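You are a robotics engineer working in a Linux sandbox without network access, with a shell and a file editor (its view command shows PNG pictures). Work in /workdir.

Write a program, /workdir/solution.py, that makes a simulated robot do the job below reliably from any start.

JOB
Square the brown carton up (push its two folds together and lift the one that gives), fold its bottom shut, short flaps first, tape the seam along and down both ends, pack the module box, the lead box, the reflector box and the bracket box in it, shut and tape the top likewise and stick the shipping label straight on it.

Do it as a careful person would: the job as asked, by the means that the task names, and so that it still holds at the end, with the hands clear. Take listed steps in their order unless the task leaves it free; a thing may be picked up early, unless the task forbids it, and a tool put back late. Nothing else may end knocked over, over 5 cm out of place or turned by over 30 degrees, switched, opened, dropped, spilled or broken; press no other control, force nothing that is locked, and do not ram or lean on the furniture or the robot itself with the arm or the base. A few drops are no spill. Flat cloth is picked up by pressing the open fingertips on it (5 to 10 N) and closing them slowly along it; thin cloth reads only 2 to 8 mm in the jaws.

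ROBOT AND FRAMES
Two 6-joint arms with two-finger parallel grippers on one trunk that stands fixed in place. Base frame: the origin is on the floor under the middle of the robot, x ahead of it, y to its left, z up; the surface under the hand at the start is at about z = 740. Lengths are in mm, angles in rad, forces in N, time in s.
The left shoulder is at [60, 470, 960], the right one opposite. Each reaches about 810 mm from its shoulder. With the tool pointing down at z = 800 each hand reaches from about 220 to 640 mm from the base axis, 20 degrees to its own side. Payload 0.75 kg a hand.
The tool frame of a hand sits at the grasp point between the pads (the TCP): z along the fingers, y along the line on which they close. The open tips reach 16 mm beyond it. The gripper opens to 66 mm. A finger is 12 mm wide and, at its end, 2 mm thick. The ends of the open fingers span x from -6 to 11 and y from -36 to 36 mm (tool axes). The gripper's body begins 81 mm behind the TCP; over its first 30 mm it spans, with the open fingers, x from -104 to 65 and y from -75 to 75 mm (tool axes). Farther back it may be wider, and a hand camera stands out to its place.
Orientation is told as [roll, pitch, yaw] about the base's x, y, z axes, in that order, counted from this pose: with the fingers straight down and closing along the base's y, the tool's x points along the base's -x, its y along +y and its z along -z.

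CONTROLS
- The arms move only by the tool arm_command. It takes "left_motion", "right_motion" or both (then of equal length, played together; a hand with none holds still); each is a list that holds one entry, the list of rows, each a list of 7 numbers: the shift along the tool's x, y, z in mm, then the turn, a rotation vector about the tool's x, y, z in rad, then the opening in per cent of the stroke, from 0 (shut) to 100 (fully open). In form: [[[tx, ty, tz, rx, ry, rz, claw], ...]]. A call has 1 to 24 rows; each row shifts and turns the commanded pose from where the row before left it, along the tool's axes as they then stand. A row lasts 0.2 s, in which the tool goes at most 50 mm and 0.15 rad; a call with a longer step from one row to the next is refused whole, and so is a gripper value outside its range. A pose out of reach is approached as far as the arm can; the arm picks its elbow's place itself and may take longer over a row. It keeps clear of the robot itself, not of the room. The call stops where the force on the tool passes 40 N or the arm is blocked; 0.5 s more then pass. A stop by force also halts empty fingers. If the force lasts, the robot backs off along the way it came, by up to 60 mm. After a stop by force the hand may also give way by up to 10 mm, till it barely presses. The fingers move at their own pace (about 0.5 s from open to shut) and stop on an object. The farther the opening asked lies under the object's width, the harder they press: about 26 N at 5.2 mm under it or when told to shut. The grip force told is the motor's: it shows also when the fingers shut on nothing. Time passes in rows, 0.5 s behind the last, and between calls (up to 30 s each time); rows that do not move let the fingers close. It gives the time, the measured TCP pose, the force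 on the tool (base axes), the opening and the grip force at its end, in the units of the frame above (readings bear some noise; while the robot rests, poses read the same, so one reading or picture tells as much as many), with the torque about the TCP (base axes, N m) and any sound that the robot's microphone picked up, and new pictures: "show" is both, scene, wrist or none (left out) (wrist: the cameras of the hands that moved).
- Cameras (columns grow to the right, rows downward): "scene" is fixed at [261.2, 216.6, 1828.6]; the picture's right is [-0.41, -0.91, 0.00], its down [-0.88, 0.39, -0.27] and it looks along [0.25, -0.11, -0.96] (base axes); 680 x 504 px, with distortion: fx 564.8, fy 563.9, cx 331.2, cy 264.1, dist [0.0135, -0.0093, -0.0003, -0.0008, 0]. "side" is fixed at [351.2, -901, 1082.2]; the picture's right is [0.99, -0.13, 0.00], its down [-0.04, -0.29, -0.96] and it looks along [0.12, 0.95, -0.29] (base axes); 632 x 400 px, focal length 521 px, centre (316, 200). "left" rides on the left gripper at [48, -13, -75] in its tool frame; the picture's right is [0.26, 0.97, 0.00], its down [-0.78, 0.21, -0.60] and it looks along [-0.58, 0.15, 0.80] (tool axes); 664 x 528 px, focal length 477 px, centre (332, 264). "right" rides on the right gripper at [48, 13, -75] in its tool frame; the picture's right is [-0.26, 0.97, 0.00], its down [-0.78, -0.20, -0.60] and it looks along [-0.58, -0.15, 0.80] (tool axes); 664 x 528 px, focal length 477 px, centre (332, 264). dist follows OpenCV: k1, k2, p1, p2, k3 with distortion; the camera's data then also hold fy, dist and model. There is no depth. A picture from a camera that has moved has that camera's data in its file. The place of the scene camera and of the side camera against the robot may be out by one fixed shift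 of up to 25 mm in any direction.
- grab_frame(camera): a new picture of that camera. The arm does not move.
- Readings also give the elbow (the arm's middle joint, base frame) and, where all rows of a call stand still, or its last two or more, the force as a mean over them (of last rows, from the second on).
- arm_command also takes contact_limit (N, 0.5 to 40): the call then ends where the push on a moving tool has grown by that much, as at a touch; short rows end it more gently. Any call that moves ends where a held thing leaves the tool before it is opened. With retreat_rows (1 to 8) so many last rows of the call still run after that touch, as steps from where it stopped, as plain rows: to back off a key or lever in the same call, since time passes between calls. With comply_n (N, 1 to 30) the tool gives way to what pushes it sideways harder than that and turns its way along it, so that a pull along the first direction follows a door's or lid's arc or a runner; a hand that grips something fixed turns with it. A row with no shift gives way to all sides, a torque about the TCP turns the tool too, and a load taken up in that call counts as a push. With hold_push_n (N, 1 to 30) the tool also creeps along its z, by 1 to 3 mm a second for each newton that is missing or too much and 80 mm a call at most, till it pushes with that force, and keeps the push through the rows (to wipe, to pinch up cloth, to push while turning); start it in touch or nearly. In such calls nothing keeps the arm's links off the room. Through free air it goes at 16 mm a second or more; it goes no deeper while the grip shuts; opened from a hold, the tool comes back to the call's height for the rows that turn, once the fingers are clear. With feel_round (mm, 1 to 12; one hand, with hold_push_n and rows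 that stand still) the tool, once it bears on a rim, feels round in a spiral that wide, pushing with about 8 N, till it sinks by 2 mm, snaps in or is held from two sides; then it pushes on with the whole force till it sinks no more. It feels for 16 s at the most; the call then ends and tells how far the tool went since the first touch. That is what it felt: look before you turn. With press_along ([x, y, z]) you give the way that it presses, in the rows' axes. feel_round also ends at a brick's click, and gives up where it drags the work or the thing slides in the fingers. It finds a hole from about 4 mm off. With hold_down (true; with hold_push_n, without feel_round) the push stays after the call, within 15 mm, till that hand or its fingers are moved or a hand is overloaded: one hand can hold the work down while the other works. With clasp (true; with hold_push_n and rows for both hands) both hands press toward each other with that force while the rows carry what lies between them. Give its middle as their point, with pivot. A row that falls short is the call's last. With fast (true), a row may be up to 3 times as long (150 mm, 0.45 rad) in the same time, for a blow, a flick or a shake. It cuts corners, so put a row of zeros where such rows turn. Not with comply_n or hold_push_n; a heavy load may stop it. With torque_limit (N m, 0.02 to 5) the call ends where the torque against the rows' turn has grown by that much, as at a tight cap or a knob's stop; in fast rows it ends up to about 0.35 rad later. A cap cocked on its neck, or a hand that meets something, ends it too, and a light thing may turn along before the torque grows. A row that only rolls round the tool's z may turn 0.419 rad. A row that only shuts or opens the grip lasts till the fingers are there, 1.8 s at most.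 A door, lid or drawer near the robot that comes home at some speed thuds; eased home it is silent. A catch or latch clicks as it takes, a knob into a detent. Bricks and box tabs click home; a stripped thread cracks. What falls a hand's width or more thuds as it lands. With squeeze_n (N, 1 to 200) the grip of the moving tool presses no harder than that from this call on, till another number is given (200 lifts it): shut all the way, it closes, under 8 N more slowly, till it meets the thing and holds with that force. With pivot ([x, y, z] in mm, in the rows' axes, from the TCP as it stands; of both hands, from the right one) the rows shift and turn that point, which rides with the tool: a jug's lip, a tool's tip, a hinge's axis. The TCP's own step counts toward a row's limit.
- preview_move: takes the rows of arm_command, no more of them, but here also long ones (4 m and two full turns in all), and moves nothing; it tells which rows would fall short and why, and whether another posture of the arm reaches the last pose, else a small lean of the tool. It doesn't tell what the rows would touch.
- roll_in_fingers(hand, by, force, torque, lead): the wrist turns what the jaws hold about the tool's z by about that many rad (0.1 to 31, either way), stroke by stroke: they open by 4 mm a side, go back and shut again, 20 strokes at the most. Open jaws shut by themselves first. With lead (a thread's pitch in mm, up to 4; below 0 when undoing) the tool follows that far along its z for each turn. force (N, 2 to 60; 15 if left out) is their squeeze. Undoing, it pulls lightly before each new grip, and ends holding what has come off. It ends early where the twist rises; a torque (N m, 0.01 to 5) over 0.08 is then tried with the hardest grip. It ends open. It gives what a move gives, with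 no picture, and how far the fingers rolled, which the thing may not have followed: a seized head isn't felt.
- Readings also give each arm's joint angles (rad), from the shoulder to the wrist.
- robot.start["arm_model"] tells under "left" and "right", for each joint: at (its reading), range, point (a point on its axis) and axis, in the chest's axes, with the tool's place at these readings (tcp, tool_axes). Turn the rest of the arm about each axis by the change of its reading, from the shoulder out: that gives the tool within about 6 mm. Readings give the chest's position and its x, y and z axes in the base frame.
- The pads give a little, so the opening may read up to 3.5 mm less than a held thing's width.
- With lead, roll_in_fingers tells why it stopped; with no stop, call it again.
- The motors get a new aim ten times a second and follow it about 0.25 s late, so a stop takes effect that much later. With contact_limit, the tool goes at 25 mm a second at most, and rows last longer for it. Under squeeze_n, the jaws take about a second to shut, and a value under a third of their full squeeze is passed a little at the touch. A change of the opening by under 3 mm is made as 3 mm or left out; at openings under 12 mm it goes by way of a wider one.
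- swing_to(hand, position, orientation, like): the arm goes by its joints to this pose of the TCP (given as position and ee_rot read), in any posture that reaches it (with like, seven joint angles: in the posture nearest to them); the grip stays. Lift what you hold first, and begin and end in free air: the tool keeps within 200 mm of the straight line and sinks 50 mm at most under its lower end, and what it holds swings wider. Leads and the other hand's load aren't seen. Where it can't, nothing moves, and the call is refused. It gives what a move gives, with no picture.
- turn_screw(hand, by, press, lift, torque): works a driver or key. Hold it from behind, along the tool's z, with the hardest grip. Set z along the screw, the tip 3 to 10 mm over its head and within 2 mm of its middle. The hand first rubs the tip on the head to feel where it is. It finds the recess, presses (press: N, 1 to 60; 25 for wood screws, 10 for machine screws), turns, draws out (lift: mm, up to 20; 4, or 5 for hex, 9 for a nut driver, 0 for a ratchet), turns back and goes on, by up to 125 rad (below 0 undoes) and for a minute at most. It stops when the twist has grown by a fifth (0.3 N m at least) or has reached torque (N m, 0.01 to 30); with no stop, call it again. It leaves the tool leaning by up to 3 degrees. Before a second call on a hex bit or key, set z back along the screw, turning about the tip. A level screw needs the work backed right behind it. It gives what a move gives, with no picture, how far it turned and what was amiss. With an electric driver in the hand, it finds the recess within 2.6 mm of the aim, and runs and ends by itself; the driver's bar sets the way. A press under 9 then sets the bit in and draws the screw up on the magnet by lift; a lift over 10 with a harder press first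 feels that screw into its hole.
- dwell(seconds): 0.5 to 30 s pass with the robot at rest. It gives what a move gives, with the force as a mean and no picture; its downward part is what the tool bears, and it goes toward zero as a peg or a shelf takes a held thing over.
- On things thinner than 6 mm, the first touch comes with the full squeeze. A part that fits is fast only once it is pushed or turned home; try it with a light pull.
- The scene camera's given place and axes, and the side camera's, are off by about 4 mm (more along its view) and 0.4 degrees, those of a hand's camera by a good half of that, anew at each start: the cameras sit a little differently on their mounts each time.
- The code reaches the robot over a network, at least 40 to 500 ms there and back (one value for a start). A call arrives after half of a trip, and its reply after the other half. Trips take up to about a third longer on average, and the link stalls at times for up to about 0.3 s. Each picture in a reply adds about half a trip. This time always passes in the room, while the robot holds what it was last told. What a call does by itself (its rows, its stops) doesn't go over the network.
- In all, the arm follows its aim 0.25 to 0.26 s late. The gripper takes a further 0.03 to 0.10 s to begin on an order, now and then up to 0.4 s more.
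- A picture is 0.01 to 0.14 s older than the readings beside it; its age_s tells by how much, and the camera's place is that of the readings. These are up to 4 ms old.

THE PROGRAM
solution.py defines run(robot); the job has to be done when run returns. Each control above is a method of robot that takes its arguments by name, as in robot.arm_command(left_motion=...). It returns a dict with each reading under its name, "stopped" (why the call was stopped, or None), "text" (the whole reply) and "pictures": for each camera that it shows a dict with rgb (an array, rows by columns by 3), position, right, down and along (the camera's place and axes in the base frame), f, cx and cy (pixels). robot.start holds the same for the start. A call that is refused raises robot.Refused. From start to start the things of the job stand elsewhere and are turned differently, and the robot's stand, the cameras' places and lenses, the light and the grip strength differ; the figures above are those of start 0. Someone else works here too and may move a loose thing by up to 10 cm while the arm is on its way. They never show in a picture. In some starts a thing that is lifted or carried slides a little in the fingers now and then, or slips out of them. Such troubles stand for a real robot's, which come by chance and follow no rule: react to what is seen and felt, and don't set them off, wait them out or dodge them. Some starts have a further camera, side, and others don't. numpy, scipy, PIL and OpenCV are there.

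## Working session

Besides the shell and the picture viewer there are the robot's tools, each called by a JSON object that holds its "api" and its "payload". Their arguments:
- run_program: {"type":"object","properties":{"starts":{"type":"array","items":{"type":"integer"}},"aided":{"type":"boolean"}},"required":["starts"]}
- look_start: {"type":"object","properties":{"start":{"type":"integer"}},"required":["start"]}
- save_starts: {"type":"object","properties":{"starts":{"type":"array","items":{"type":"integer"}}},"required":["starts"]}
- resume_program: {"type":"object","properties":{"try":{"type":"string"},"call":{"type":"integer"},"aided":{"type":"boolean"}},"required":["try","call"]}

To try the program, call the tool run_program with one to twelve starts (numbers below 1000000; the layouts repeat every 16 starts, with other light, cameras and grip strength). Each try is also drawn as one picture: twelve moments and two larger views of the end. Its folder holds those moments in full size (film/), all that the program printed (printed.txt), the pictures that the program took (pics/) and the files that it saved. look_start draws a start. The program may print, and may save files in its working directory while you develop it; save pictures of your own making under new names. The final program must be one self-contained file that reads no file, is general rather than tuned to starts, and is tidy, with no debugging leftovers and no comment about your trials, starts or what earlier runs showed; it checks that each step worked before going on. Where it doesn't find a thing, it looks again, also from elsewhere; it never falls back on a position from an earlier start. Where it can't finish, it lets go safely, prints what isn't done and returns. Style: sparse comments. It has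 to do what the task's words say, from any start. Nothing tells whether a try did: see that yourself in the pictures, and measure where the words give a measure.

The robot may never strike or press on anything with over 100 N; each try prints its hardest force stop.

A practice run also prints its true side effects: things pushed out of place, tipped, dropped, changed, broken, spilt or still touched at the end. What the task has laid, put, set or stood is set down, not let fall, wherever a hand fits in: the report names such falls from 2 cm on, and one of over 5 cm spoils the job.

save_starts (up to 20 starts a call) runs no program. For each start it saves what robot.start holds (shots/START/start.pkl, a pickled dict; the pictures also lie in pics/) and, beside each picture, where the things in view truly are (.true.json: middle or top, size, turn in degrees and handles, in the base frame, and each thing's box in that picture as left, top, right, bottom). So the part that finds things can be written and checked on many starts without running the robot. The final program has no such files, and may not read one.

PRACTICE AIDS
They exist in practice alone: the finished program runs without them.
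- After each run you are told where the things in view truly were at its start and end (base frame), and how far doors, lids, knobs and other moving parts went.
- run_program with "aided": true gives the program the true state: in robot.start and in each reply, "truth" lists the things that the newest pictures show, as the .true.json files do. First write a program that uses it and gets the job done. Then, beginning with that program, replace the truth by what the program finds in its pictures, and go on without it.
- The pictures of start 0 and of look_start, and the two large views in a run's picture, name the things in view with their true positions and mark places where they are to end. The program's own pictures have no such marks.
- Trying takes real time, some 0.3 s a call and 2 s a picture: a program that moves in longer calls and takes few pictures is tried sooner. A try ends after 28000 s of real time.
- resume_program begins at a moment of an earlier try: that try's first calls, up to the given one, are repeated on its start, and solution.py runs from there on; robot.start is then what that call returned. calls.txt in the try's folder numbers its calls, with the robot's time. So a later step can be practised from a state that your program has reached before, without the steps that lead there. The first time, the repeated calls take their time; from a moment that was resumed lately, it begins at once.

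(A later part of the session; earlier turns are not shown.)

```bash
cd /workdir && (python3 tmp/dry.py 0 1 2 3 4 5 6 7 > tmp/d1.txt 2>&1 &) ; (python3 tmp/dry.py 8 9 10 11 12 13 14 15 > tmp/d2.txt 2>&1 &) ; cat src/a_core.py src/b_room.py
```

```text
"""Squares up, tapes, packs, shuts and labels the shipping carton with two soft arms."""
from itertools import combinations, product

import cv2
import numpy as np
from scipy.ndimage import gaussian_filter1d, map_coordinates
from scipy.optimize import least_squares
from scipy.spatial.transform import Rotation

TABLE = 740.0
EX, EY, EZ = np.eye(3)
DOWN = np.diag([-1.0, 1.0, -1.0])
rad = np.radians


class Failed(Exception):
    """A step could not be done."""


def check(condition, trouble):
    if not condition:
        raise Failed(trouble)


# ---------------------------------------------------------------- geometry

def vec(*values):
    return np.array(values, float)


def unit(v):
    return np.asarray(v, float) / np.linalg.norm(v)


def wrap(angle, period=2 * np.pi):
    return (angle + period / 2) % period - period / 2


def rot_x(a):
    c, s = np.cos(a), np.sin(a)
    return np.array([[1, 0, 0], [0, c, -s], [0, s, c]])


def rot_y(a):
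    c, s = np.cos(a), np.sin(a)
    return np.array([[c, 0, s], [0, 1, 0], [-s, 0, c]])


def rot_z(a):
    c, s = np.cos(a), np.sin(a)
    return np.array([[c, -s, 0], [s, c, 0], [0, 0, 1]])


def from_rotvec(v):
    return cv2.Rodrigues(np.array(v, float))[0]


def to_rotvec(R):
    return Rotation.from_matrix(R).as_rotvec()


def pose(p=(0, 0, 0), R=np.eye(3)):
    T = np.eye(4)
    T[:3, :3], T[:3, 3] = R, p
    return T


def inv(T):
    return pose(-T[:3, :3].T @ T[:3, 3], T[:3, :3].T)


def apply(T, points):
    return np.asarray(points, float) @ T[:3, :3].T + T[:3, 3]


def shifted(T, d):
    return pose(T[:3, 3] + d, T[:3, :3])


def nudged(T, x):
    """T moved by x[:3] and turned about its own origin by x[3:], both in base axes."""
    return pose(T[:3, 3] + x[:3], from_rotvec(x[3:6]) @ T[:3, :3])


def planar(x, y, yaw, z=TABLE):
    return pose((x, y, z), rot_z(yaw))


def heading(T):
    return np.arctan2(T[1, 0], T[0, 0])


def azimuth_of(direction):
    return np.degrees(np.arctan2(direction[1], direction[0]))


def blend(A, B, t):
    turn = to_rotvec(A[:3, :3].T @ B[:3, :3])
    return pose(A[:3, 3] + t * (B[:3, 3] - A[:3, 3]), A[:3, :3] @ from_rotvec(t * turn))


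def apart(A, B):
    return np.linalg.norm(A[:3, 3] - B[:3, 3]), np.linalg.norm(to_rotvec(A[:3, :3].T @ B[:3, :3]))


def tool_axes(along, across):
    """Tool orientation with the fingers along `along`, closing as near along `across` as can be."""
    z = unit(along)
    x = unit(np.cross(across, z))
    return np.column_stack([x, np.cross(z, x), z])


def line(A, B, step=20.0, turn=0.09):
    """Poses from A (left out) to B."""
    d, a = apart(A, B)
    n = max(1, int(np.ceil(max(d / step, a / turn))))
    return [blend(A, B, (k + 1) / n) for k in range(n)]


def through(poses, step=20.0, turn=0.09):
    return [T for A, B in zip(poses, poses[1:]) for T in line(A, B, step, turn)]


# ---------------------------------------------------------------- arms

UPPER, FORE, HAND, CRANK = 305.9, 300.0, 199.7, 0.1974
LOW = vec(-3.054, -1.815, 0.035, -3.054, -1.832, -3.054)
HIGH = vec(3.054, 1.221, 3.106, 3.054, 2.199, 3.054)
STROKE = 66.0
TIP = vec(3, 0, 16)
# mass (kg) of upper arm, forearm, wrist and hand
MASSES = (0.8, 0.85, 0.15, 0.75)
# joint stiffness in N m per rad
STIFFNESS = vec(155, 210, 300, 80, 120, 30)


def margin(q):
    return min((q - LOW).min(), (HIGH - q).min())


class Arm:
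    """Kinematics of one arm, its calibration, and what it was last told."""

    def __init__(self, name, start):
        self.name = name
        self.side = 1 if name == "left" else -1
        model = start["arm_model"][name]
        self.shoulder = vec(*model["point"][1]) + start["chest position"]
        self.calibrate(np.zeros(18))
        self.read(start)
        self.q = np.delete(model["at"], 2)
        self.aim, self.way, self.trim = self.q.copy(), np.zeros(6), np.zeros(6)
        self.told = self.forward(self.q)
        self.claw = 100.0
        self.load = []
        self.carried = np.zeros((0, 3))
        self.mount = inv(self.told) @ camera_pose(start["pictures"][name])

    def calibrate(self, x):
        """x: joint zeros, shift and turn of the arm's foot, shift and turn of its camera."""
        self.zero = x[:6]
        self.foot = pose(self.shoulder + x[6:9], from_rotvec(x[9:12])) @ pose(-self.shoulder)
        self.lens = pose(x[12:15], from_rotvec(x[15:18]))

    def read(self, reply):
        self.q = np.delete(reply[self.name + "_joint angles"], 2)
        R = Rotation.from_euler("xyz", reply[self.name + "_ee_rot"]).as_matrix() @ DOWN
        for q in self.backward(pose(reply[self.name + "_position"], R)):
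            if np.abs(wrap(q - self.q)).max() < 0.05:
                self.q = self.q + wrap(q - self.q)
        self.width, self.squeeze = reply[self.name + "_gripper_width"], reply[self.name + "_gripper_force"]
        self.force = vec(*reply[self.name + "_contact_force"])

    def links(self, q):
        """Joint axes, elbow, wrist and tool orientation of the nominal arm."""
        m = -self.side
        A = rot_z(m * q[0])
        B = A @ rot_y(q[1] + q[2])
        C = B @ rot_z(m * q[3])
        R = C @ rot_y(q[4]) @ rot_z(m * q[5])
        elbow = self.shoulder + UPPER * (A @ rot_y(q[1] + CRANK))[:, 2]
        axes = np.array([m * EZ, A[:, 1], A[:, 1], m * B[:, 2], C[:, 1], m * R[:, 2]])
        return axes, elbow, elbow + FORE * B[:, 2], R

    def forward(self, q):
        _, _, wrist, R = self.links(q)
        return pose(wrist + HAND * R[:, 2], R)

    def backward(self, T):
        m = -self.side
        d = T[:3, 3] - HAND * T[:3, 2] - self.shoulder
        c = (d @ d - UPPER ** 2 - FORE ** 2) / (2 * UPPER * FORE)
        if abs(c) > 1:
            return []
        bend = np.arccos(c)
        lean = np.arctan2(np.hypot(d[0], d[1]), d[2]) - np.arctan2(FORE * np.sin(bend), UPPER + FORE * c)
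        yaw = np.arctan2(d[1], d[0])
        M = (rot_z(yaw) @ rot_y(lean + bend)).T @ T[:3, :3]
        return [vec(m * yaw, lean - CRANK, bend + CRANK, m * np.arctan2(s * M[1, 2], s * M[0, 2]),
                    s * np.arccos(np.clip(M[2, 2], -1, 1)), m * np.arctan2(s * M[2, 1], -s * M[2, 0]))
                for s in (1, -1)]

    def place(self, q=None):
        """True pose of the tool at these joint readings."""
        return self.foot @ self.forward((self.q if q is None else q) + self.zero)

    def goal(self):
        return self.place(self.aim)

    def miss(self):
        """How far the fingertips rest from their aim."""
        return apply(self.place(), TIP) - apply(self.goal(), TIP)

    def postures(self, T):
        return [q - self.zero for q in self.backward(inv(self.foot) @ T)]

    def solve(self, T, near):
        """The joint readings for a true pose that go on from `near`; None if out of reach."""
        found = [near + wrap(q - near) for q in self.postures(T)]
        if not found:
            return None
        q = min(found, key=lambda q: np.abs(q - near).sum())
        # At the wrist's dead point the forearm need not roll.
        roll = (q[3] - near[3]) * (abs(q[4]) < 0.05)
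        return q + (0, 0, 0, -roll, q[4] * (np.cos(roll) - 1), roll)

    def torque(self, q, force, point, first=5):
        """Joint torques (N m) from a force at a point carried by joint `first`."""
        axes, elbow, wrist, _ = self.links(q)
        centres = np.array([self.shoulder, self.shoulder, elbow, wrist, wrist, wrist])
        t = (axes * np.cross(point - centres, force)).sum(1) / 1000
        t[first + 1:] = 0
        return t

    def lag(self, q, way):
        """How far each joint rests from its command, by gravity and by friction against `way`."""
        _, elbow, wrist, R = self.links(q)
        centres = (0.3 * self.shoulder + 0.7 * elbow, 0.4 * elbow + 0.6 * wrist,
                   wrist + 40 * R[:, 2], wrist + R @ (-12, 0, 100))
        t = sum(self.torque(q, -9.81 * m * EZ, c, j) for m, c, j in zip(MASSES, centres, (1, 2, 4, 5)))
        sag = vec(0, 0.23 + 0.145 * t[1], 0.25, 0.57 * t[3], 0.47 * t[4], 0)
        return rad(sag - way * vec(0.19, 0.51 + 0.078 * t[1], 0.52, 0.2, 0.25, 0.22))

    def command_for(self, q, load=()):
        """Takes q as the next aim and gives the angles to tell; a load is (force, point in the tool)."""
        self.way = np.clip(self.way + (q - self.aim) / rad(0.07), -1, 1)
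        self.aim = q
        T = self.forward(q)
        bend = sum(self.torque(q, f, apply(T, p)) for f, p in (*self.load, *load)) / STIFFNESS
        told = q - self.lag(q, self.way) - bend + self.trim
        return np.clip(told, LOW + vec(0, 0, CRANK + 0.03, 0, 0, 0), HIGH)


def camera_pose(picture):
    return pose(picture["position"], Rotation.from_matrix(
        np.column_stack([picture["right"], picture["down"], picture["along"]])).as_matrix())


class Rig:
    """Moves the arms along true poses and takes calibrated pictures."""

    def __init__(self, robot):
        self.robot = robot
        self.left, self.right = Arm("left", robot.start), Arm("right", robot.start)
        self.arms = (self.left, self.right)
        self.scene_error = np.zeros(6)
        self.white = {}
        self.heard = ""

    def call(self, name, **arguments):
        reply = getattr(self.robot, name)(**arguments)
        self.heard += " ".join(row for row in reply["text"].splitlines() if row.startswith("heard"))
        if "left_position" in reply:
            for arm in self.arms:
                arm.read(reply)
        return reply

    def other(self, arm):
        return self.right if arm is self.left else self.left

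    def swing(self, arm, q):
        """A move through free air to these joint readings; False if the robot refuses it."""
        before = arm.aim, arm.way, arm.trim
        arm.trim = np.zeros(6)
        told = arm.command_for(q)
        T = arm.forward(told)
        try:
            reply = self.call("swing_to", hand=arm.name, position=T[:3, 3].tolist(),
                              orientation=Rotation.from_matrix(T[:3, :3] @ DOWN).as_euler("xyz").tolist(),
                              like=np.insert(told, 2, 0).tolist())
        except self.robot.Refused:
            arm.aim, arm.way, arm.trim = before
            return False
        arm.told = T
        if reply["stopped"]:
            self.resume(arm)
            raise Failed(reply["stopped"])
        return True

    def resume(self, arm):
        """After a stop, the command lies where the tool has got to."""
        arm.aim, arm.way, arm.trim = arm.q.copy(), np.zeros(6), np.zeros(6)
        arm.told = arm.forward(arm.q)

    def play(self, paths, openings=None, loads=None, **options):
        """Plays true poses, a row each, on one arm or both. openings and loads go by arm and row."""
        n = max(len(path) for path in paths.values())
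        told = {}
        for arm, path in paths.items():
            qs = [arm.aim]
            for T in list(path) + [path[-1]] * (n - len(path)):
                q = arm.solve(T, qs[-1])
                if q is None or margin(q) < -0.03:
                    raise Failed(f"the {arm.name} hand cannot reach {T[:3, 3].round()}")
                qs.append(q)
            told[arm] = qs[1:]
        for arm, qs in told.items():
            extra = (loads or {}).get(arm, [()] * n)
            told[arm] = [arm.forward(arm.command_for(q, e)) for q, e in zip(qs, extra)]
        rows = {arm: [] for arm in paths}
        for k in range(n):
            steps = [apart(arm.told, told[arm][k]) for arm in paths]
            parts = max(1, int(np.ceil(max(max(d / 48, a / 0.145) for d, a in steps))))
            for arm in paths:
                begin = arm.told
                if openings:
                    arm.claw = float(min(100, 100 * openings[arm][k] / STROKE))
                for j in range(parts):
                    T = blend(begin, told[arm][k], (j + 1) / parts)
                    D = inv(arm.told) @ T
                    rows[arm].append([*D[:3, 3].tolist(), *to_rotvec(D[:3, :3]).tolist(), arm.claw])
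                    arm.told = T
        total = len(next(iter(rows.values())))
        size = int(np.ceil(total / np.ceil(total / 24)))
        for k in range(0, total, size):
            reply = self.call("arm_command", **{arm.name + "_motion": [r[k:k + size]] for arm, r in rows.items()}, **options)
            if reply["stopped"]:
                for arm in paths:
                    self.resume(arm)
                raise Failed(reply["stopped"])

    def move(self, arm, *poses, step=25.0, turn=0.1, **options):
        self.play({arm: through([arm.goal(), *poses], step, turn)}, **options)

    def wait(self, seconds):
        for _ in range(int(np.ceil(seconds / 30))):
            self.call("dwell", seconds=min(seconds, 30))

    def grip(self, arm, opening):
        """Opens or shuts the fingers to so many mm and gives the width they come to."""
        arm.claw = float(np.clip(100 * opening / STROKE, 0, 100))
        self.call("arm_command", **{arm.name + "_motion": [[[0, 0, 0, 0, 0, 0, arm.claw]] * 3]})
        return arm.width

    def settle(self, *arms, within=1.5, rounds=3):
        """Trims the commands till the free arms rest on their aims."""
        for _ in range(rounds):
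            off = [arm for arm in arms if apart(arm.place(), arm.goal())[0] > within]
            if not off:
                break
            for arm in off:
                error = arm.aim - arm.q
                arm.trim = arm.trim + np.clip(error, -0.06, 0.06) * np.abs(arm.way)
                arm.way = np.where(np.abs(error) > rad(0.04), np.sign(error), arm.way)
            self.play({arm: [arm.goal()] for arm in off})

    def look(self, arm=None):
        """A picture from an arm's camera or, with no arm, from the scene camera."""
        name = arm.name if arm else "scene"
        picture = self.call("grab_frame", camera=name)["pictures"][name]
        view = View(picture, self.white.get(name), arm)
        if arm:
            view.q = arm.solve(arm.foot @ view.T @ inv(arm.mount), arm.q)
            view.q = arm.q if view.q is None else view.q + arm.zero
            view.T = arm.place(view.q) @ arm.lens @ arm.mount
        else:
            view.T = nudged(view.T, self.scene_error)
        return view


# ---------------------------------------------------------------- room to move

RING = np.array([(np.cos(a), np.sin(a)) for a in rad(np.arange(7.5, 360, 15))])


def beyond(a, b):
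    """The signed distance from a corner, given the distances from its two sides."""
    return np.where((a > 0) & (b > 0), np.sqrt(a * a + b * b), np.maximum(a, b))


class Solid:
    """A box about the origin of T, its upright edges rounded off by `radius`."""

    def __init__(self, T, size, radius=0.0):
        self.T, self.size, self.radius = T, vec(*size), radius

    def corners(self):
        ring = RING if self.radius else RING[3::6]
        ring = np.sign(ring) * (self.size[:2] / 2 - self.radius) + self.radius * ring
        return apply(self.T, [(x, y, z * self.size[2] / 2) for z in (-1, 1) for x, y in ring])

    def points(self, spacing=22):
        return apply(self.T, block(*[(-half, half) for half in self.size / 2], spacing))


def surface(solids):
    return np.vstack([solid.corners() if solid.radius else solid.points(30) for solid in solids])


def distances(solids, points):
    """For each point, its signed distance from the nearest solid."""
    T, half = np.array([s.T for s in solids], np.float32), np.array([s.size / 2 for s in solids], np.float32)
    radius = np.array([[s.radius] for s in solids], np.float32)
    local = T[:, :3, :3].transpose(0, 2, 1) @ (np.float32(points).reshape(-1, 3).T - T[:, :3, 3:])
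    x, y, z = (np.abs(local) - half[..., None]).transpose(1, 0, 2)
    return beyond(beyond(x + radius, y + radius) - radius, z).min(0)


def block(xs, ys, zs, spacing=22):
    axes = [np.linspace(a, b, 2 + int(abs(b - a) / spacing)) for a, b in (xs, ys, zs)]
    return np.stack(np.meshgrid(*axes), -1).reshape(-1, 3)


BODY = np.vstack([block((-21, 21), (-76, 76), (-98, -75)), block((24, 64), (-24, 24), (-92, -73)),
                  block((-108, -40), (-22, 22), (-136, -99)), block((-38, 30), (-25, 25), (-215, -110), 35)])
PLATE = Solid(pose((-20, 0, 808)), (400, 1300, 50))
TOP = Solid(pose((600, 0, TABLE - 50)), (1000, 3000, 100))


def finger_points(opening, spared=0.0):
    """Points on both fingers, leaving out the last `spared` mm."""
    points = []
    for back in np.linspace(spared, 66, 6):
        t = back / 66
        for x in (-3 - 23 * t, 3, 9 + 18 * t):
            for y in (opening / 2 + 8 * t, opening / 2 + 2.5 + 27 * t):
                points += [(x, y, 16 - back), (x, -y, 16 - back)]
    return np.array(points)


OPEN_HAND, SHUT_HAND = (np.vstack([BODY, finger_points(opening)]) for opening in (STROKE, 0))


def room(poses, points, solids):
    """The least distance between the solids and these points of a tool at these poses."""
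    return float(distances(solids, np.vstack([apply(T, points) for T in poses])).min())


def tip_at(point, R, tip=TIP):
    """The tool pose that has this tip at this point."""
    return pose(vec(*point) - R @ tip, R)


def posture_for(arm, poses, near=None, bend=0):
    """The posture at the first pose from which the arm passes through them all with most to spare; bend: the wrist's sign."""
    best = (-1.0, None)
    for first in arm.postures(poses[0]):
        q, spare = first, 1.0 if bend * first[4] >= 0 else -1.0
        for T in poses:
            last, q = q, arm.solve(T, q)
            if q is None:
                spare = -1.0
                break
            spare = min(spare, margin(q), 0.6 * (q[2] - 0.33), 0.7 - np.abs(q - last).max(),
                        0.09 + abs(q[4]) * (q[4] * last[4] > 0))
        if near is not None:
            way = np.abs(first - near).sum()
            spare = max(spare - 0.01 * way, min(spare - 0.04, 0.0) - 0.001 * way)
        if spare > best[0]:
            best = (spare, first)
    return best


def lean(azimuth, tilt):
    """A direction `tilt` degrees off straight down, toward `azimuth` degrees."""
    a, t = rad(azimuth), rad(tilt)
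    return vec(np.sin(t) * np.cos(a), np.sin(t) * np.sin(a), -np.cos(t))


def stance(azimuth, tilt, roll=0.0):
    """Tool axes for a leaning hand; with no roll its fingers lie side by side, the camera underneath."""
    return tool_axes(lean(azimuth, tilt), vec(-np.sin(rad(azimuth)), np.cos(rad(azimuth)), 0)) @ rot_z(rad(roll))


def touch(point, normal, R, out=0.0):
    """The pose in which shut fingertips meet a face at this point."""
    return tip_at(point + normal * (out + np.abs(normal @ R)[:2] @ (6, 2.25)), R)


def rate(arm, options, points, solids, enough=20.0, moving=(), bend=0):
    """Of (cost, poses, tag) options, the one that the arm passes best: its whole cost, tag and first posture."""
    ranked = []
    for cost, poses, tag in options:
        if np.linalg.norm(np.array(poses)[:, :3] @ (0, 0, -HAND, 1) - arm.shoulder, axis=1).max() > UPPER + FORE + 10:
            continue
        clear = min(room(poses, points, solids), room(poses, OPEN_HAND, [PLATE]),
                    *(room([T], points, there) for T, there in zip(poses, moving)))
        if clear > 4:
            ranked.append((cost + 2 * max(0.0, 1 - clear / enough) ** 2, poses, tag))
    best = None
    for cost, poses, tag in sorted(ranked, key=lambda option: option[0]):
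        if best and cost > best[0]:
            break
        spare, q = posture_for(arm, poses[:1] + through(poses, 20, 0.15), arm.aim, bend)
        cost += 3 * max(0.0, 1 - spare / 0.25) ** 2
        if spare > -0.02 and (best is None or cost < best[0]):
            best = (cost, tag, q)
    check(best, f"the {arm.name} hand finds no way to get there")
    return best


def choose(*arguments):
    return rate(*arguments)[1:]


def cheapest(plan, candidates, tried=30):
    """Of (least cost, candidate) pairs, the result of the plan that costs least; plan gives (cost, result)."""
    best, trouble = None, Failed("there is no room")
    for least, candidate in sorted(candidates, key=lambda pair: pair[0])[:tried]:
        if best and least > best[0] - 0.2:
            break
        try:
            cost, result = plan(candidate)
        except Failed as why:
            trouble = why
            continue
        if best is None or least + cost < best[0]:
            best = (least + cost, result)
    if best is None:
        raise trouble
    return best[1]


def hand_solids(T, opening):
    return [Solid(T @ pose((3, 0, 2)), (26, opening + 20, 28)), Solid(T @ pose((0, 0, -42)), (54, opening + 56, 64)),
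            Solid(T @ pose((0, 0, -86)), (44, 154, 26)), Solid(T @ pose((44, 0, -83)), (44, 50, 24)),
            Solid(T @ pose((-50, 0, -117)), (122, 48, 42)), Solid(T @ pose((0, 0, -165)), (70, 70, 110), 20)]


def arm_solids(arm):
    _, elbow, wrist, _ = arm.links(arm.aim)
    fore = pose((elbow + wrist) / 2, tool_axes(wrist - elbow, vec(0.3, 1, 0.1)))
    upper = pose((elbow + arm.shoulder) / 2, tool_axes(elbow - arm.shoulder, vec(0.3, 1, 0.1)))
    return [Solid(fore, (70, 70, FORE + 50), 30), Solid(upper, (80, 80, UPPER + 50), 30),
            *hand_solids(arm.goal(), arm.width)]


def clearance(arm, q, points, solids):
    """The least room that the hand, what it carries and the forearm have in this posture."""
    _, elbow, wrist, R = arm.links(q + arm.zero)
    P = np.vstack([points @ R.T + wrist + HAND * R[:, 2], np.linspace(elbow, wrist, 7)])
    least = distances(solids, apply(arm.foot, P))
    return min(least[:-7].min(), least[-7:].min() - 38)


def displaced(arm, q, shift, back=0.0):
    found = arm.solve(shifted(arm.place(q) @ pose((0, 0, -back)), shift), q)
    fits = found is not None and margin(found) > 0 and found[2] > min(0.65, q[2] - 0.02) and np.abs(found - q).max() < 1.2
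    return found if fits else None


def escape(arm, q, room_at, want):
    """Postures that lead from q out of a tight place by its widest passage."""
    steps = [tuple(d) for d in block((-1, 1), (-1, 1), (0, 1), 1.1)]
    ahead, seen = [(room_at(q), room_at(q), (0, 0, 0), [q])], {(0, 0, 0)}
    while ahead and len(seen) < 900:
        ahead.sort(key=lambda node: node[0] + 0.1 * node[1])
        least, here, cell, way = ahead.pop()
        if here >= want:
            return way
        for near in {tuple(np.add(cell, step)) for step in steps} - seen:
            seen.add(near)
            found = displaced(arm, q, 12 * vec(*near))
            there = 0 if found is None else room_at(found)
            if there > min(6, least - 2) and found is not None:
                ahead.append((min(least, there), there, near, way + [found]))
    return [q]


def route(arm, start, goal, room_at, want, tries):
    """Postures that lead from start to goal by straight joint moves with room to spare, or None."""
    def tool(q):
        return arm.forward(q)[:3, 3]

    ends = [(tool(q), min(room_at(q), want) - 4) for q in (start, goal)]

    def free(a, b):
        n = 2 + int(np.abs((b - a) * (620, 620, 500, 200, 250, 110)).sum() / 35)
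        for t in sorted(np.linspace(0, 1, n), key=lambda t: abs(t - 0.5)):
            q = a + t * (b - a)
            if room_at(q) < min([want] + [least + 0.15 * np.linalg.norm(tool(q) - p) for p, least in ends]):
                return False
        return True

    if free(start, goal):
        return [goal]
    lifts = [(60, 0), (0, 70), (120, 30), (60, 110), (200, 60), (280, 110)]
    outs, ins = ([end] + [q for q in (displaced(arm, end, up * EZ, back) for up, back in lifts) if q is not None and free(end, q)]
                 for end in (start, goal))
    pairs = sorted(((i, j) for i in range(len(outs)) for j in range(len(ins))), key=sum)
    for i, j in pairs[1:]:
        if free(outs[i], ins[j]):
            return [outs[i]] * (i > 0) + [ins[j]] * (j > 0) + [goal]
    rng = np.random.default_rng(0)
    for _ in range(tries):
        a, b = outs[rng.integers(len(outs))], ins[rng.integers(len(ins))]
        via = a + rng.uniform(0.2, 0.8, 6) * (b - a) + rng.normal(0, 0.3, 6) - vec(0, 0.3, 0, 0, 0, 0)
        if margin(via) > 0.05 and via[2] > 0.65 and free(a, via) and free(via, b):
            return [a, via, b, goal]
    return None


def glide(rig, arm, goal):
    """Goes to a posture by rows, squarely across the wrist's dead point where that lies between."""
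    stops = [arm.aim, goal]
    if arm.aim[4] * goal[4] < 0:
        middle = arm.aim + (goal - arm.aim) * arm.aim[4] / (arm.aim[4] - goal[4])
        stops[1:1] = [middle + np.copysign(0.15, q[4]) * np.eye(6)[4] for q in stops]
    elif abs(arm.aim[4]) < 0.15:
        stops[1:1] = [arm.aim + np.copysign(0.15, goal[4]) * np.eye(6)[4]]
    rig.play({arm: [arm.place(q) for a, b in zip(stops, stops[1:])
                    for q in np.linspace(a, b, 2 + int(np.abs(b - a).max() / 0.1))[1:]]})
    if np.abs(arm.q - goal).max() > 0.4:
        rig.resume(arm)
        raise Failed(f"the {arm.name} arm has come to another posture")


def travel(rig, arm, goal, solids, level=False):
    """Takes the arm through free air to a posture, if need be with its fingers level."""
    points = np.vstack([BODY, finger_points(max(arm.width, arm.claw * STROKE / 100)), arm.carried])
    other = arm_solids(rig.other(arm))
    solids = [*solids, PLATE, TOP, *other]
    check(clearance(arm, goal, points, other) > 0, f"the other arm is in the {arm.name} arm's way")

    def room_at(q):
        return min(clearance(arm, q, points, solids), 400 * (0.36 - level * abs(arm.links(q)[3][2, 2])))

    for loose, want, tries in ((-1e3, 28, 0), (40, 28, 150), (40, 12, 250)):
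        out, into = (escape(arm, q, room_at, loose) for q in (arm.aim, goal))
        way = route(arm, out[-1], into[-1], room_at, want, tries)
        if way:
            break
    check(way, f"the {arm.name} arm finds no free way")
    if out[1:]:
        rig.play({arm: [arm.place(q) for q in out[1:]]})
    for q in way:
        first = arm.aim
        n = int(np.ceil(np.abs((q - first) * (1, 1, 1, 0.6, 0.8, 0.3)).max() / 0.7 - 1e-3))
        for k in range(1, n + 1):
            between = first + (q - first) * k / n
            if k < n and abs(between[4]) < 0.15:
                between[4] = np.copysign(0.15, between[4])
            if not rig.swing(arm, between):
                glide(rig, arm, between)
    if into[1:]:
        rig.play({arm: [arm.place(q) for q in into[-2::-1]]})
```

```bash
cd /workdir && cat src/c_vision.py src/e_things.py
```

```text
# ---------------------------------------------------------------- pictures

class View:
    """A picture with its camera."""

    def __init__(self, picture, white=None, arm=None):
        self.rgb = np.asarray(picture["rgb"], np.float32) * (np.float32(1) if white is None else np.float32(white))
        self.T = camera_pose(picture)
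        self.focal = vec(picture["f"], picture.get("fy", picture["f"]))
        self.centre = vec(picture["cx"], picture["cy"])
        self.dist = picture.get("dist")
        self.arm, self.opening, self.q = arm, arm and arm.width, None

    def project(self, points, T=None):
        Q = apply(inv(self.T if T is None else T), points)
        u = Q[..., :2] / np.maximum(Q[..., 2:], 1.0)
        if self.dist is not None:
            k1, k2, p1, p2, k3 = self.dist
            x, y = u[..., :1], u[..., 1:]
            r = np.minimum(x * x + y * y, 1.5)
            u = u * (1 + r * (k1 + r * (k2 + r * k3))) + np.concatenate(
                [2 * p1 * x * y + p2 * (r + 2 * x * x), p1 * (r + 2 * y * y) + 2 * p2 * x * y], -1)
        return u * self.focal + self.centre

    def rays(self, pixels):
        u = (np.asarray(pixels, float) - self.centre) / self.focal
        if self.dist is not None:
            u = cv2.undistortPoints(u.reshape(-1, 1, 2), np.eye(3), np.asarray(self.dist, float)).reshape(u.shape)
        return np.concatenate([u, np.ones_like(u[..., :1])], -1) @ self.T[:3, :3].T

    def on_plane(self, pixels, z):
        d = self.rays(pixels)
        return self.T[:3, 3] + d * (z - self.T[2, 3]) / d[..., 2:]

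    def sample(self, image, pixels, outside=0):
        g = np.clip(pixels, -9, 9000).astype(np.float32)
        return cv2.remap(image, g[..., 0], g[..., 1], cv2.INTER_LINEAR, borderValue=outside)

    def flatten(self, frame, xs, ys, image=None):
        """The picture as it falls on the frame's xy plane; rows go with xs, columns with ys."""
        X, Y = np.meshgrid(xs, ys, indexing="ij")
        return self.sample(self.rgb if image is None else image,
                           self.project(apply(frame, np.stack([X, Y, 0 * X], -1))))

    def warmth(self):
        return (self.rgb[..., 0] - self.rgb[..., 2]) / (self.rgb.sum(2) + 40)

    def brightness(self):
        return np.log(self.rgb.sum(2) + 30)

    def colours(self):
        """Hue (-30 to 330 degrees), saturation and value."""
        h, s, v = cv2.split(cv2.cvtColor(cv2.GaussianBlur(self.rgb, (0, 0), 0.6) / 255, cv2.COLOR_RGB2HSV))
        return (h + 30) % 360 - 30, s, v

    def tinted(self, low, high, saturation):
        h, s, v = self.colours()
        return (h > low) & (h < high) & (s > saturation) & (v > 0.12)

    def pale(self):
        _, s, v = self.colours()
        return (s < 0.16) & (v > 0.68)

    def cover(self, bodies):
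        """Where convex bodies, given by their corners, lie in the picture."""
        mask = np.zeros(self.rgb.shape[:2], np.uint8)
        for corners in bodies:
            depth = apply(inv(self.T), corners)[:, 2] - 15
            i, j = np.nonzero((depth[:, None] > 0) & (depth < 0))
            cuts = corners[i] + (corners[j] - corners[i]) * (depth[i] / (depth[i] - depth[j]))[:, None]
            if depth.max() > 0:
                pixels = self.project(np.vstack([corners[depth > 0], cuts]))
                cv2.fillConvexPoly(mask, cv2.convexHull(np.int32(np.round(pixels * 16))), 1, shift=4)
        return mask > 0

    def shade(self, solids):
        return self.cover(solid.corners() for solid in solids)

    def fingers(self):
        """Where a hand's own fingers fill its picture."""
        if not self.arm:
            return np.zeros(self.rgb.shape[:2], bool)
        points = apply(self.T @ inv(self.arm.mount), finger_points(self.opening))
        near = grown(self.cover([points[0::2], points[1::2]]), 6)
        dark = (self.rgb.sum(2) < 190) & (np.abs(self.warmth()) < 0.06) & grown(near, 70)
        return near | grown(cv2.morphologyEx(np.uint8(dark), cv2.MORPH_OPEN, np.ones((15, 15))), 4)


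def grown(mask, by):
    return cv2.dilate(mask.astype(np.uint8), np.ones((2 * by + 1, 2 * by + 1))) > 0


def blobs(mask, least, gap=0):
    """The mask with its larger patches filled out to their hulls, and the patches' middles.
    Parts that lie within the gap of each other make one patch."""
    filled, middles = np.zeros(mask.shape, np.uint8), []
    closed = cv2.morphologyEx(mask.astype(np.uint8), cv2.MORPH_CLOSE, np.ones((5, 5)))
    parts = [part for part in cv2.findContours(closed, cv2.RETR_EXTERNAL, cv2.CHAIN_APPROX_SIMPLE)[0]
             if cv2.contourArea(cv2.convexHull(part)) > least / 4]
    groups = cv2.connectedComponents(np.uint8(grown(cv2.drawContours(filled.copy(), parts, -1, 1, -1), int(gap / 2))))[1]
    labels = [groups[part[0, 0, 1], part[0, 0, 0]] for part in parts]
    for label in set(labels):
        hull = cv2.convexHull(np.vstack([part for part, its in zip(parts, labels) if its == label]))
        m = cv2.moments(hull)
        if m["m00"] > least:
            cv2.fillConvexPoly(filled, hull, 1)
            middles.append(vec(m["m10"], m["m01"]) / m["m00"])
    return filled > 0, middles


def agreement(view, solids, mask, hidden):
    """How well the solids cover the mask about them, and how much of them is in sight."""
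    model = view.shade(solids)
    seen = model & ~hidden
    either = seen | (mask & ~hidden & grown(model, 4 + int(np.sqrt(model.sum()) / 8)))
    whole = np.vstack([view.project(solid.corners()) for solid in solids])
    framed = np.clip(whole, 0, mask.shape[::-1])
    inside = np.divide(*(cv2.contourArea(cv2.convexHull(np.float32(u))) + 1 for u in (framed, whole)))
    return (seen & mask).sum() / (either.sum() + 1), inside * seen.sum() / (model.sum() + 1)


def contour_of(view, solids, hidden):
    """The solids' outer contour as weights on their corners, with its normals."""
    corners = [view.project(solid.corners()) for solid in solids]
    total, first = sum(len(u) for u in corners), 0
    weights, normals = [np.zeros((0, total))], [np.zeros((0, 2))]
    for u in corners:
        hull = cv2.convexHull(np.float32(u), returnPoints=False).ravel()
        for i, j in zip(hull, np.roll(hull, -1)):
            n = int(min(np.linalg.norm(u[j] - u[i]) / 3 + 0.6, 60))
            if n:
                w = np.zeros((n, total))
                w[:, first + j] = (np.arange(n) + 0.5) / n
                w[:, first + i] = 1 - w[:, first + j]
                weights.append(w)
                normals.append([unit((u[j] - u[i])[::-1] * (1, -1))] * n)
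        first += len(u)
    weights, normals = np.vstack(weights), np.vstack(normals)
    outside = weights @ np.vstack(corners) + 2.5 * normals
    covered = map_coordinates(np.uint8(view.shade(solids) | hidden), outside.T[::-1], order=0, cval=1)
    return weights[covered == 0], normals[covered == 0]


def fit_outline(view, mask, hidden, shape, guess, spread):
    """The values for which the solids of shape(values) have the mask's outline."""
    gap = np.subtract(*(cv2.distanceTransform(np.uint8(m), cv2.DIST_L2, 5) for m in (~mask, mask)))
    gap = np.clip(gap - 0.5 * np.sign(gap), -500, 500)
    x, spread = vec(*guess), vec(*spread)

    def pixels(values):
        return view.project(np.vstack([solid.corners() for solid in shape(values)]))

    for scale in (24, 16, 12, 8, 6, 4, 3, 2, 1.5, 1.2, 1.2):
        weights, normals = contour_of(view, shape(x), hidden)
        u = pixels(x)
        off = map_coordinates(gap, (weights @ u).T[::-1], order=1, mode="nearest")
        J = np.column_stack([(weights @ (pixels(x + 0.01 * step) - u) * normals).sum(1) * 100
                             for step in np.diag(spread)])
        w = 0.5 / (1 + (off / scale) ** 2) / max(1, scale / 3)
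        x = x - spread * np.linalg.solve(J.T * w @ J + np.eye(len(x)), J.T @ (w * off) + (x - guess) / spread)
    return x


def best_fit(view, mask, hidden, shape, guesses, spread, fits=2):
    """Fits from the likeliest guesses. Gives the agreement, the share in sight and the values."""
    ranked = sorted(guesses, key=lambda x: -np.prod(agreement(view, shape(x), mask, hidden)))
    fitted = [fit_outline(view, mask, hidden, shape, guess, spread) for guess in ranked[:fits]]
    found = [(*agreement(view, shape(x), mask, hidden), x) for x in fitted]
    return max(found, key=lambda f: f[0] * f[1] ** 0.25, default=(0.0, 0.0, None))


def outline(segments, spacing):
    """Points, directions and kinds along (from, to, kind) segments."""
    P, D, K = [], [], []
    for a, b, kind in segments:
        a, b = vec(*a), vec(*b)
        n = max(2, int(np.linalg.norm(b - a) / spacing) + 1)
        P.append(np.linspace(a, b, n))
        D += [unit(b - a)] * n
        K += [kind] * n
    return np.vstack(P), np.array(D), np.array(K)


def search(view, T, P, D, reach, score, hidden):
    """Seeks the best score across each point's line. Gives which were found, where, and the normals."""
    u = view.project(P, T)
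    t = view.project(P + D, T) - u
    t /= np.linalg.norm(t, axis=1, keepdims=True) + 1e-9
    n = np.column_stack([t[:, 1], -t[:, 0]])
    s = np.arange(-reach - 8, reach + 9)
    grid = u[:, None] + n[:, None] * s[None, :, None]

    def profile(image, outside=0):
        return np.mean([view.sample(image, grid + k * t[:, None], outside) for k in (-3, -1.5, 0, 1.5, 3)], 0)

    value = score(profile)
    value[cv2.dilate((profile(hidden, 1) > 0).astype(np.uint8), np.ones((1, 5))) > 0] = 0
    value[:, :8] = value[:, -8:] = 0
    i = value.argmax(1).clip(1, len(s) - 2)
    a, b, c = (value[np.arange(len(P)), i + k] for k in (-1, 0, 1))
    offset = s[i] + 0.5 * (a - c) / (a - 2 * b + c - 1e-9)
    return (b > 1) & (a > 0) & (c > 0), u + n * offset[:, None], n


# ---------------------------------------------------------------- the things of the job

BOXES = {"module box": (150, 58, 36), "lead box": (80, 55, 30),
         "reflector box": (70, 52, 22), "bracket box": (76, 44, 32)}
# hue from, hue to, least saturation
TINTS = {"module box": (17, 37, 0.52), "lead box": (41, 66, 0.42), "reflector box": (-18, 14, 0.4),
         "bracket box": (210, 242, 0.42), "tape gun": (-18, 14, 0.42)}
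# the white panel that parts a box's colour
PRINT_WIDTH = 30
WEIGHTS = {"module box": 1.5, "lead box": 0.6, "reflector box": 0.3, "bracket box": 0.6, "tape gun": 3.5, "label": 0.0}
ROLLER, ROLL, HANDLE = vec(142, -50, 0), vec(37, 9.5, 0), vec(-88.5, -18, 0)
GUN_LEVEL, LABEL_LEVEL = 29.0, 75.0
LABEL = (114, 76, 0.4)
BOARD, BOARD_LEAN = (427, 305), rad(30)
CARD_THICK = 3.4
# heights of the long flaps' hinges, standing on the open top flaps and on the shut bottom
BOTTOM_UP, UPRIGHT = FLAP + HEIGHT, HEIGHT + CARD_THICK / 2


def gun_solids(T):
    return [Solid(T @ pose(ROLL), (106, 106, 58), 53), Solid(T @ pose(HANDLE), (130, 22, 34)),
            Solid(T @ pose(ROLLER), (24, 24, 54), 12), Solid(T @ pose((108, -22, 0), rot_z(-0.6)), (85, 44, 54))]


def gun_red(T):
    return [Solid(T @ pose(ROLL + 24.5 * EZ), (72, 72, 2), 36), Solid(T @ pose(HANDLE), (129, 22, 34), 3)]


def board_plate(T, thick=4.0):
    return [Solid(T @ pose(R=rot_y(BOARD_LEAN)) @ pose((thick / 2, 0, BOARD[1] / 2)), (thick, *BOARD))]


class Carton:
    """Where the carton is and how it is folded. Its frame has x along the seam and z toward the open end.

    Sides 0 to 3 face +y, -x, -y and +x. Angles are in degrees.
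    """

    def __init__(self, place, level=BOTTOM_UP, angle=90.0, lying=False, short=0.0, long=0.0):
        self.place, self.level, self.angle, self.lying = place, level, angle, lying
        self.short, self.long = short, long

    def but(self, **changes):
        return Carton(**{**vars(self), **changes})

    def facing_away(self):
        """The same carton with its x pointing away from the robot."""
        return self.but(place=self.place @ pose(R=rot_z(np.pi * (self.place[0, 0] < 0))))

    def frame(self):
        """A lying carton's place is the middle of the wall beneath, with x toward its top flaps."""
        if not self.lying:
            return self.place
        a = rad(self.angle)
        return self.place @ pose((RIM_X, -WIDTH / 2 * np.cos(a), WIDTH / 2 * np.sin(a) + CARD_THICK),
                                 np.column_stack([-EY, EZ, -EX]))

    def top(self):
        """A frame in the middle of the shut flaps' upper face."""
        return self.place @ pose((0, 0, self.level + CARD_THICK / 2))

    def corner(self, k):
        a = rad(self.angle)
        ahead = LENGTH / 2 * (1 - 2 * (k % 2)) + WIDTH / 2 * np.cos(a)
        return vec(ahead, WIDTH / 2 * np.sin(a), 0) * (1 - 2 * (k % 4 // 2))

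    def wall(self, k):
        """A frame at the foot of a side, in the middle of the card, with x inward."""
        a, b = self.corner(k), self.corner(k + 1)
        along = unit(a - b)
        inward = np.cross(along, EZ)
        return self.frame() @ pose((a + b - CARD_THICK * inward) / 2, np.column_stack([inward, along, EZ]))

    def flap(self, k, fold):
        """A frame in a flap's hinge, with z along the flap and x out of its inner face."""
        return self.wall(k) @ pose((0, 0, self.level - 4 * (k % 2)), rot_y(rad(fold)))

    def panels(self, thick=CARD_THICK, sides=range(4)):
        """Walls and flaps, thickened outward."""
        found, out = [], (CARD_THICK - thick) / 2
        for k in sides:
            span, fold = (WIDTH, self.short) if k % 2 else (LENGTH, self.long)
            overlap = 2 * CARD_THICK * np.sin(rad(self.angle))
            found += [Solid(self.wall(k) @ pose((out, 0, self.level / 2)), (thick, span + overlap, self.level)),
                      Solid(self.flap(k, fold) @ pose((out, 0, FLAP / 2)), (thick, span - 6, FLAP))]
        return found

    def seen(self):
        floor = [Solid(self.place @ pose((0, 0, 4)), (LENGTH, WIDTH, 8))] * int(self.level == UPRIGHT)
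        return self.panels() + floor

    def bulk(self, spare=0.0):
        T = self.place
        corners = apply(inv(T), np.vstack([panel.corners() for panel in self.panels()]))
        low, high = corners.min(0), corners.max(0)
        return Solid(T @ pose((low + high) / 2), high - low + 2 * spare)

    def cover(self):
        """Solids that cover it in a picture, with all that is in it."""
        if self.long > -20:
            return [self.bulk()]
        return self.panels(14) + [self.but(long=0.0).bulk()]


def flat_values(T):
    return vec(T[0, 3], T[1, 3], heading(T))


class Job:
    """What is known of the table, and the looking that keeps it up to date."""

    def __init__(self, rig):
        self.rig = rig
        self.rng = np.random.default_rng(1)
        self.carton = self.board = self.edge = self.span = self.feeder = self.label = None
        self.places, self.sizes = {}, {name: vec(*size) for name, size in {**BOXES, "label": LABEL}.items()}
        self.loose = ["tape gun", "label", *BOXES]
        self.packed = {}
        self.held = {}
        self.way_back = {}
        self.last_seen, self.doubted = {}, {}
        self.gun_home = None

    def body(self, name, T):
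        return gun_solids(T) if name == "tape gun" else [Solid(T, self.sizes[name])]

    def things(self, *skip):
        feeder = [Solid(self.feeder @ pose((36, 0, -LABEL_LEVEL / 2)), (112, 124, LABEL_LEVEL))] if self.feeder is not None else []
        return feeder + [solid for name, T in self.places.items() if name not in skip
                         for solid in ([Solid(T, LABEL + vec(6, 6, 20))] if name == "label" else self.body(name, T))]

    def solids(self, *skip):
        """All that stands on the table but the carton."""
        return self.things(*skip) + board_plate(self.board, 120.0)

    def in_hands(self, skip=None):
        return [solid for arm, (name, hold) in self.held.items() if arm is not skip
                for solid in self.body(name, arm.place() @ inv(hold))]

    def take_up(self, arm, name, hold):
        """Notes that a hand holds a thing; hold is the tool's pose in the thing's frame."""
        self.held[arm] = name, hold
        self.places.pop(name, None)
        arm.carried = surface(self.body(name, inv(hold)))
        arm.load = [(-WEIGHTS[name] * EZ, apply(inv(hold), (15 * (name == "tape gun"), 0, 0)))]

    def let_go(self, arm):
        self.held.pop(arm, None)
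        arm.carried, arm.load = np.zeros((0, 3)), []

    def check_grip(self, arm):
        name, hold = self.held[arm]
        if arm.width < 12:
            self.let_go(arm)
            raise Failed(f"the {name} has slipped out of the fingers")

    def put_back(self, arm):
        """Sets what a hand holds down where it came from."""
        name, hold = self.held[arm]
        places, opening = self.way_back[arm]
        way = [T @ hold for T in places[1:]]
        self.go(arm, posture_for(arm, way[::-1], arm.aim, -(name == "tape gun"))[1])
        self.rig.play({arm: way[::-1]})
        self.let_go(arm)
        self.rig.grip(arm, opening)
        self.places[name] = places[0]
        self.rig.move(arm, way[0] @ pose((0, 0, -60)), step=12)

    def go(self, arm, posture, opening=None):
        """Takes an arm through free air to a posture."""
        if opening is not None and abs(arm.claw * STROKE / 100 - opening) > 1:
            self.rig.grip(arm, opening)
        carton = self.carton.panels() if self.carton.long < -20 else [self.carton.bulk()]
        # The gun's weight would twist it in fingers that point up or down.
        level = arm in self.held and self.held[arm][0] == "tape gun"
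        travel(self.rig, arm, posture, self.solids() + self.in_hands(arm) + carton, level)

    def park(self, *arms):
        for arm in arms or self.rig.arms:
            if arm not in self.held and np.abs(arm.aim - parked(arm)).max() > 0.05:
                self.go(arm, parked(arm))

    def peek(self, arm, target, directions, distance=260.0):
        """A hand camera's picture of the target; directions list (azimuth, tilt) as for lean, best first."""
        options = []
        for k, (azimuth, tilt) in enumerate(directions):
            for spin in (180, 0, 90, 270):
                T = aim_camera(arm, target - distance * lean(azimuth, tilt), target, rad(azimuth + spin + 1))
                options.append((k / 4, [T], None))
        solids = self.solids() + self.in_hands() + [self.carton.bulk(), TOP] + arm_solids(self.rig.other(arm))
        self.go(arm, choose(arm, options, OPEN_HAND, solids, 40)[1], STROKE)
        self.rig.wait(0.5)
        return self.rig.look(arm)

    def overlook(self, arm, target):
        """A picture of the target from above, on the arm's side of it."""
        toward = azimuth_of(target - arm.shoulder)
        return self.peek(arm, target, [(toward + turn, tilt) for tilt in (30, 45, 15) for turn in (0, 30, -30)], 330)

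    def hidden(self, view, solids):
        arms = [solid for arm in self.rig.arms if arm is not view.arm for solid in arm_solids(arm)]
        return grown(view.shade(arms + [PLATE]), 4) | grown(view.shade(solids), 2) | view.fingers()

    def on_table(self, point):
        return self.edge - 20 < point[0] < self.edge + 560 and abs(point[1]) < 720

    def patches(self, view, name):
        """Where a picture has this thing's colour, the middles of those patches, and where it could be hidden."""
        alike = [] if name == "label" else self.things(name, "label") + self.in_hands()
        hidden = self.hidden(view, alike + self.carton.cover())
        gap = PRINT_WIDTH * view.focal[0] / (view.T[2, 3] - TABLE - 30) * (name in BOXES)
        return *blobs((view.pale() if name == "label" else view.tinted(*TINTS[name])) & ~hidden, 120, gap), hidden

    def sight(self, view, name, in_sight=0.6):
        """Looks for a thing in a picture, first where it was. Tells whether it is found."""
        mask, middles, hidden = self.patches(view, name)
        if name in BOXES:
            a, b, c = BOXES[name]
            forms = [(size, size[2] / 2) for size in (self.sizes[name], *map(np.array, ((a, b, c), (a, c, b), (b, c, a))))]
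        else:
            forms = [(LABEL, LABEL_LEVEL) if name == "label" else (None, GUN_LEVEL)]

        def guesses(size, level):
            points = [view.on_plane(middle, TABLE + (2 * level - 4 if size is None else level)) for middle in middles]
            yaws = rad(np.arange(-180, 180, 15) if size is None else np.arange(-90, 90, 30))
            return [vec(*(p - rot_z(yaw) @ ROLL * (size is None))[:2], yaw)
                    for p in points if self.on_table(p) for yaw in yaws]

        trials = [(*forms[0], [flat_values(self.places[name])], in_sight)] if name in self.places else []
        best, found = 0.82, None
        for size, level, starts, least in trials + [(*form, guesses(*form), 0.8) for form in forms[name in BOXES:]]:
            def shape(x):
                T = planar(*x, TABLE + level)
                return gun_red(T) if size is None else [Solid(T, size)]

            fit, share, x = best_fit(view, mask, hidden, shape, starts, (30, 30, 0.5), 3)
            fit -= 0.04 * (name in BOXES and size[2] > BOXES[name][2])
            if fit > best and share > least:
                best, found = fit + 0.01, (size, planar(*x, TABLE + level))
            if found and (best > 0.9 or name not in BOXES):
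                break
        if found:
            self.note(view, name, *found)
        return bool(found)

    def note(self, view, name, size, place):
        before, self.places[name], self.last_seen[name] = self.places.get(name), place, place[:3, 3]
        if name == "tape gun":
            moved_by_others = before is not None and apart(before, place)[0] > 50
            if self.gun_home is None or moved_by_others:
                self.gun_home = place
        elif name in BOXES:
            self.sizes[name] = size
        else:
            self.places[name] = self.feeder = toward_feeder(view, place)

    def sight_carton(self, view, expected, free=(), wide=True):
        """Fits each of these cartons to a picture, with some of its angles free. Gives the best, or None."""
        mask = cv2.GaussianBlur(view.warmth(), (0, 0), 0.7) > 0.052
        if self.label is not None:
            mask |= blobs(view.pale() & ~view.shade(board_plate(self.board)), 300)[0]
        hidden = self.hidden(view, self.things("label") + self.in_hands() + board_plate(self.board))
        spread = (30, 30, 0.3, *[15] * len(free))
        shifts = [np.r_[dx, dy, rad(turn), [0] * len(free)] for dx in range(-120, 121, 40)
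                  for dy in range(-120, 121, 40) for turn in (-40, -20, 0, 20, 40)]
        best = (0.88, None)
        for steps in ([0], shifts)[:1 + wide]:
            for carton in expected:
                def moved(x):
                    return carton.but(place=planar(*x[:3]), **dict(zip(free, x[3:])))

                first = np.r_[flat_values(carton.place), [getattr(carton, name) for name in free]]
                fit, share, x = best_fit(view, mask, hidden, lambda v: moved(v).seen(),
                                         [first + step for step in steps], spread, 4)
                if fit > best[0] and share > (0.3 if wide else 0.12):
                    best = (fit, moved(x))
            if best[0] > 0.93:
                break
        return best[1]

    def sight_fixtures(self, view):
        """Finds the table's edges and the instruction board."""
        xs, ys = np.arange(120, 700, 2.0), np.arange(-800, 800, 4.0)
        top = view.flatten(pose((0, 0, TABLE)), xs, ys, np.float32(view.tinted(185, 240, 0.09)))
        self.edge = xs[np.argmax(np.convolve(top[:, np.abs(ys) < 450].mean(1) > 0.25, np.ones(10))[9:] > 9.5)]
        self.span = ys[top[xs > self.edge].mean(0) > 0.2][[0, -1]]
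        guesses = [vec(self.edge + dx, y, 0) for dx in (440, 490, 540) for y in range(-200, 201, 80)]
        fit, _, x = best_fit(view, blobs(view.pale(), 6000)[0], self.hidden(view, []),
                             lambda v: board_plate(planar(*v)), guesses, (40, 60, 0.2))
        check(fit > 0.75, "the instruction board is not in sight")
        self.board = planar(*x)

    def doubt(self, name, place):
        """Calls for another look at a thing, unless that has found it at this very place before."""
        before, self.doubted[name] = self.doubted.get(name), place
        check(before is not None and apart(before, place)[0] < 8, f"the {name} was moved")

    def still_there(self, view, name):
        """How well a picture shows a thing where it was, and how much of that place is in sight."""
        T, (mask, _, hidden) = self.places[name], self.patches(view, name)
        return agreement(view, gun_red(T) if name == "tape gun" else self.body(name, T), mask, hidden)

    def glance(self):
        """Makes sure, from where the arms are, that nothing has been moved meanwhile."""
        view = self.rig.look()
        for name, T in [(name, self.places[name]) for name in self.loose if name in self.places]:
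            fit, share = self.still_there(view, name)
            if fit < 0.7 and self.sight(view, name, 0.85):
                check(apart(T, self.places[name])[0] < 25, f"the {name} was moved")
            elif fit < 0.3 and share > 0.6:
                self.doubt(name, T)
        seen = self.sight_carton(view, [self.carton], wide=False)
        if seen is None:
            seen = self.sight_carton(view, [self.carton])
        if seen is not None and apart(seen.place, self.carton.place)[0] > 25:
            self.doubt("carton", self.carton.place)

    def find(self, name, view):
        """Finds a thing in the scene picture or, failing that, with the hands' cameras.
        One that the carton hides is taken to be where it was last seen, till a hand misses it there."""
        if self.sight(view, name) or name in self.places and self.still_there(view, name)[1] < 0.6:
            return
        spots = [vec(self.edge + dx, y, TABLE) for y in (300, -300, 500, -500, 100, -100) for dx in (120, 300)]
        last = self.last_seen.get(name)
        for spot in spots if last is None else [last] + sorted(spots, key=lambda spot: np.linalg.norm(spot - last)):
            arm = self.rig.left if spot[1] > 0 else self.rig.right
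            try:
                found = arm not in self.held and self.sight(self.overlook(arm, spot), name)
            except Failed:
                continue
            self.park(arm)
            if found:
                return
        raise Failed(f"the {name} is nowhere in sight")

    def survey(self, *expected, free=(), wanted=()):
        """Stands back and looks at the whole table. The carton has to be one of those expected."""
        self.park()
        view, expected = self.rig.look(), expected or [self.carton]
        for _ in range(2):
            for name in self.loose:
                self.sight(view, name)
            seen = self.sight_carton(view, expected, free)
            if seen is None or apart(seen.place, self.carton.place)[0] < 25:
                break
            self.carton = seen
        for arm in self.rig.arms:
            if seen is None and arm not in self.held:
                seen = self.sight_carton(self.overlook(arm, self.carton.bulk().T[:3, 3]), expected, free)
                self.park(arm)
        check(seen, "the carton is not as it should be")
        self.carton = seen
        for name in wanted:
            self.find(name, view)


def toward_feeder(view, T):
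    """The label's frame, turned so that its x points to the dark feeder under it."""
    ends = [view.flatten(T, side * np.arange(63.0, 78, 3), np.arange(-40.0, 41, 8)).mean() for side in (1, -1)]
    return T if ends[0] <= ends[1] else T @ pose(R=rot_z(np.pi))


def take_stock(job):
    job.sight_fixtures(job.rig.look())
    job.survey(wanted=job.loose)
```

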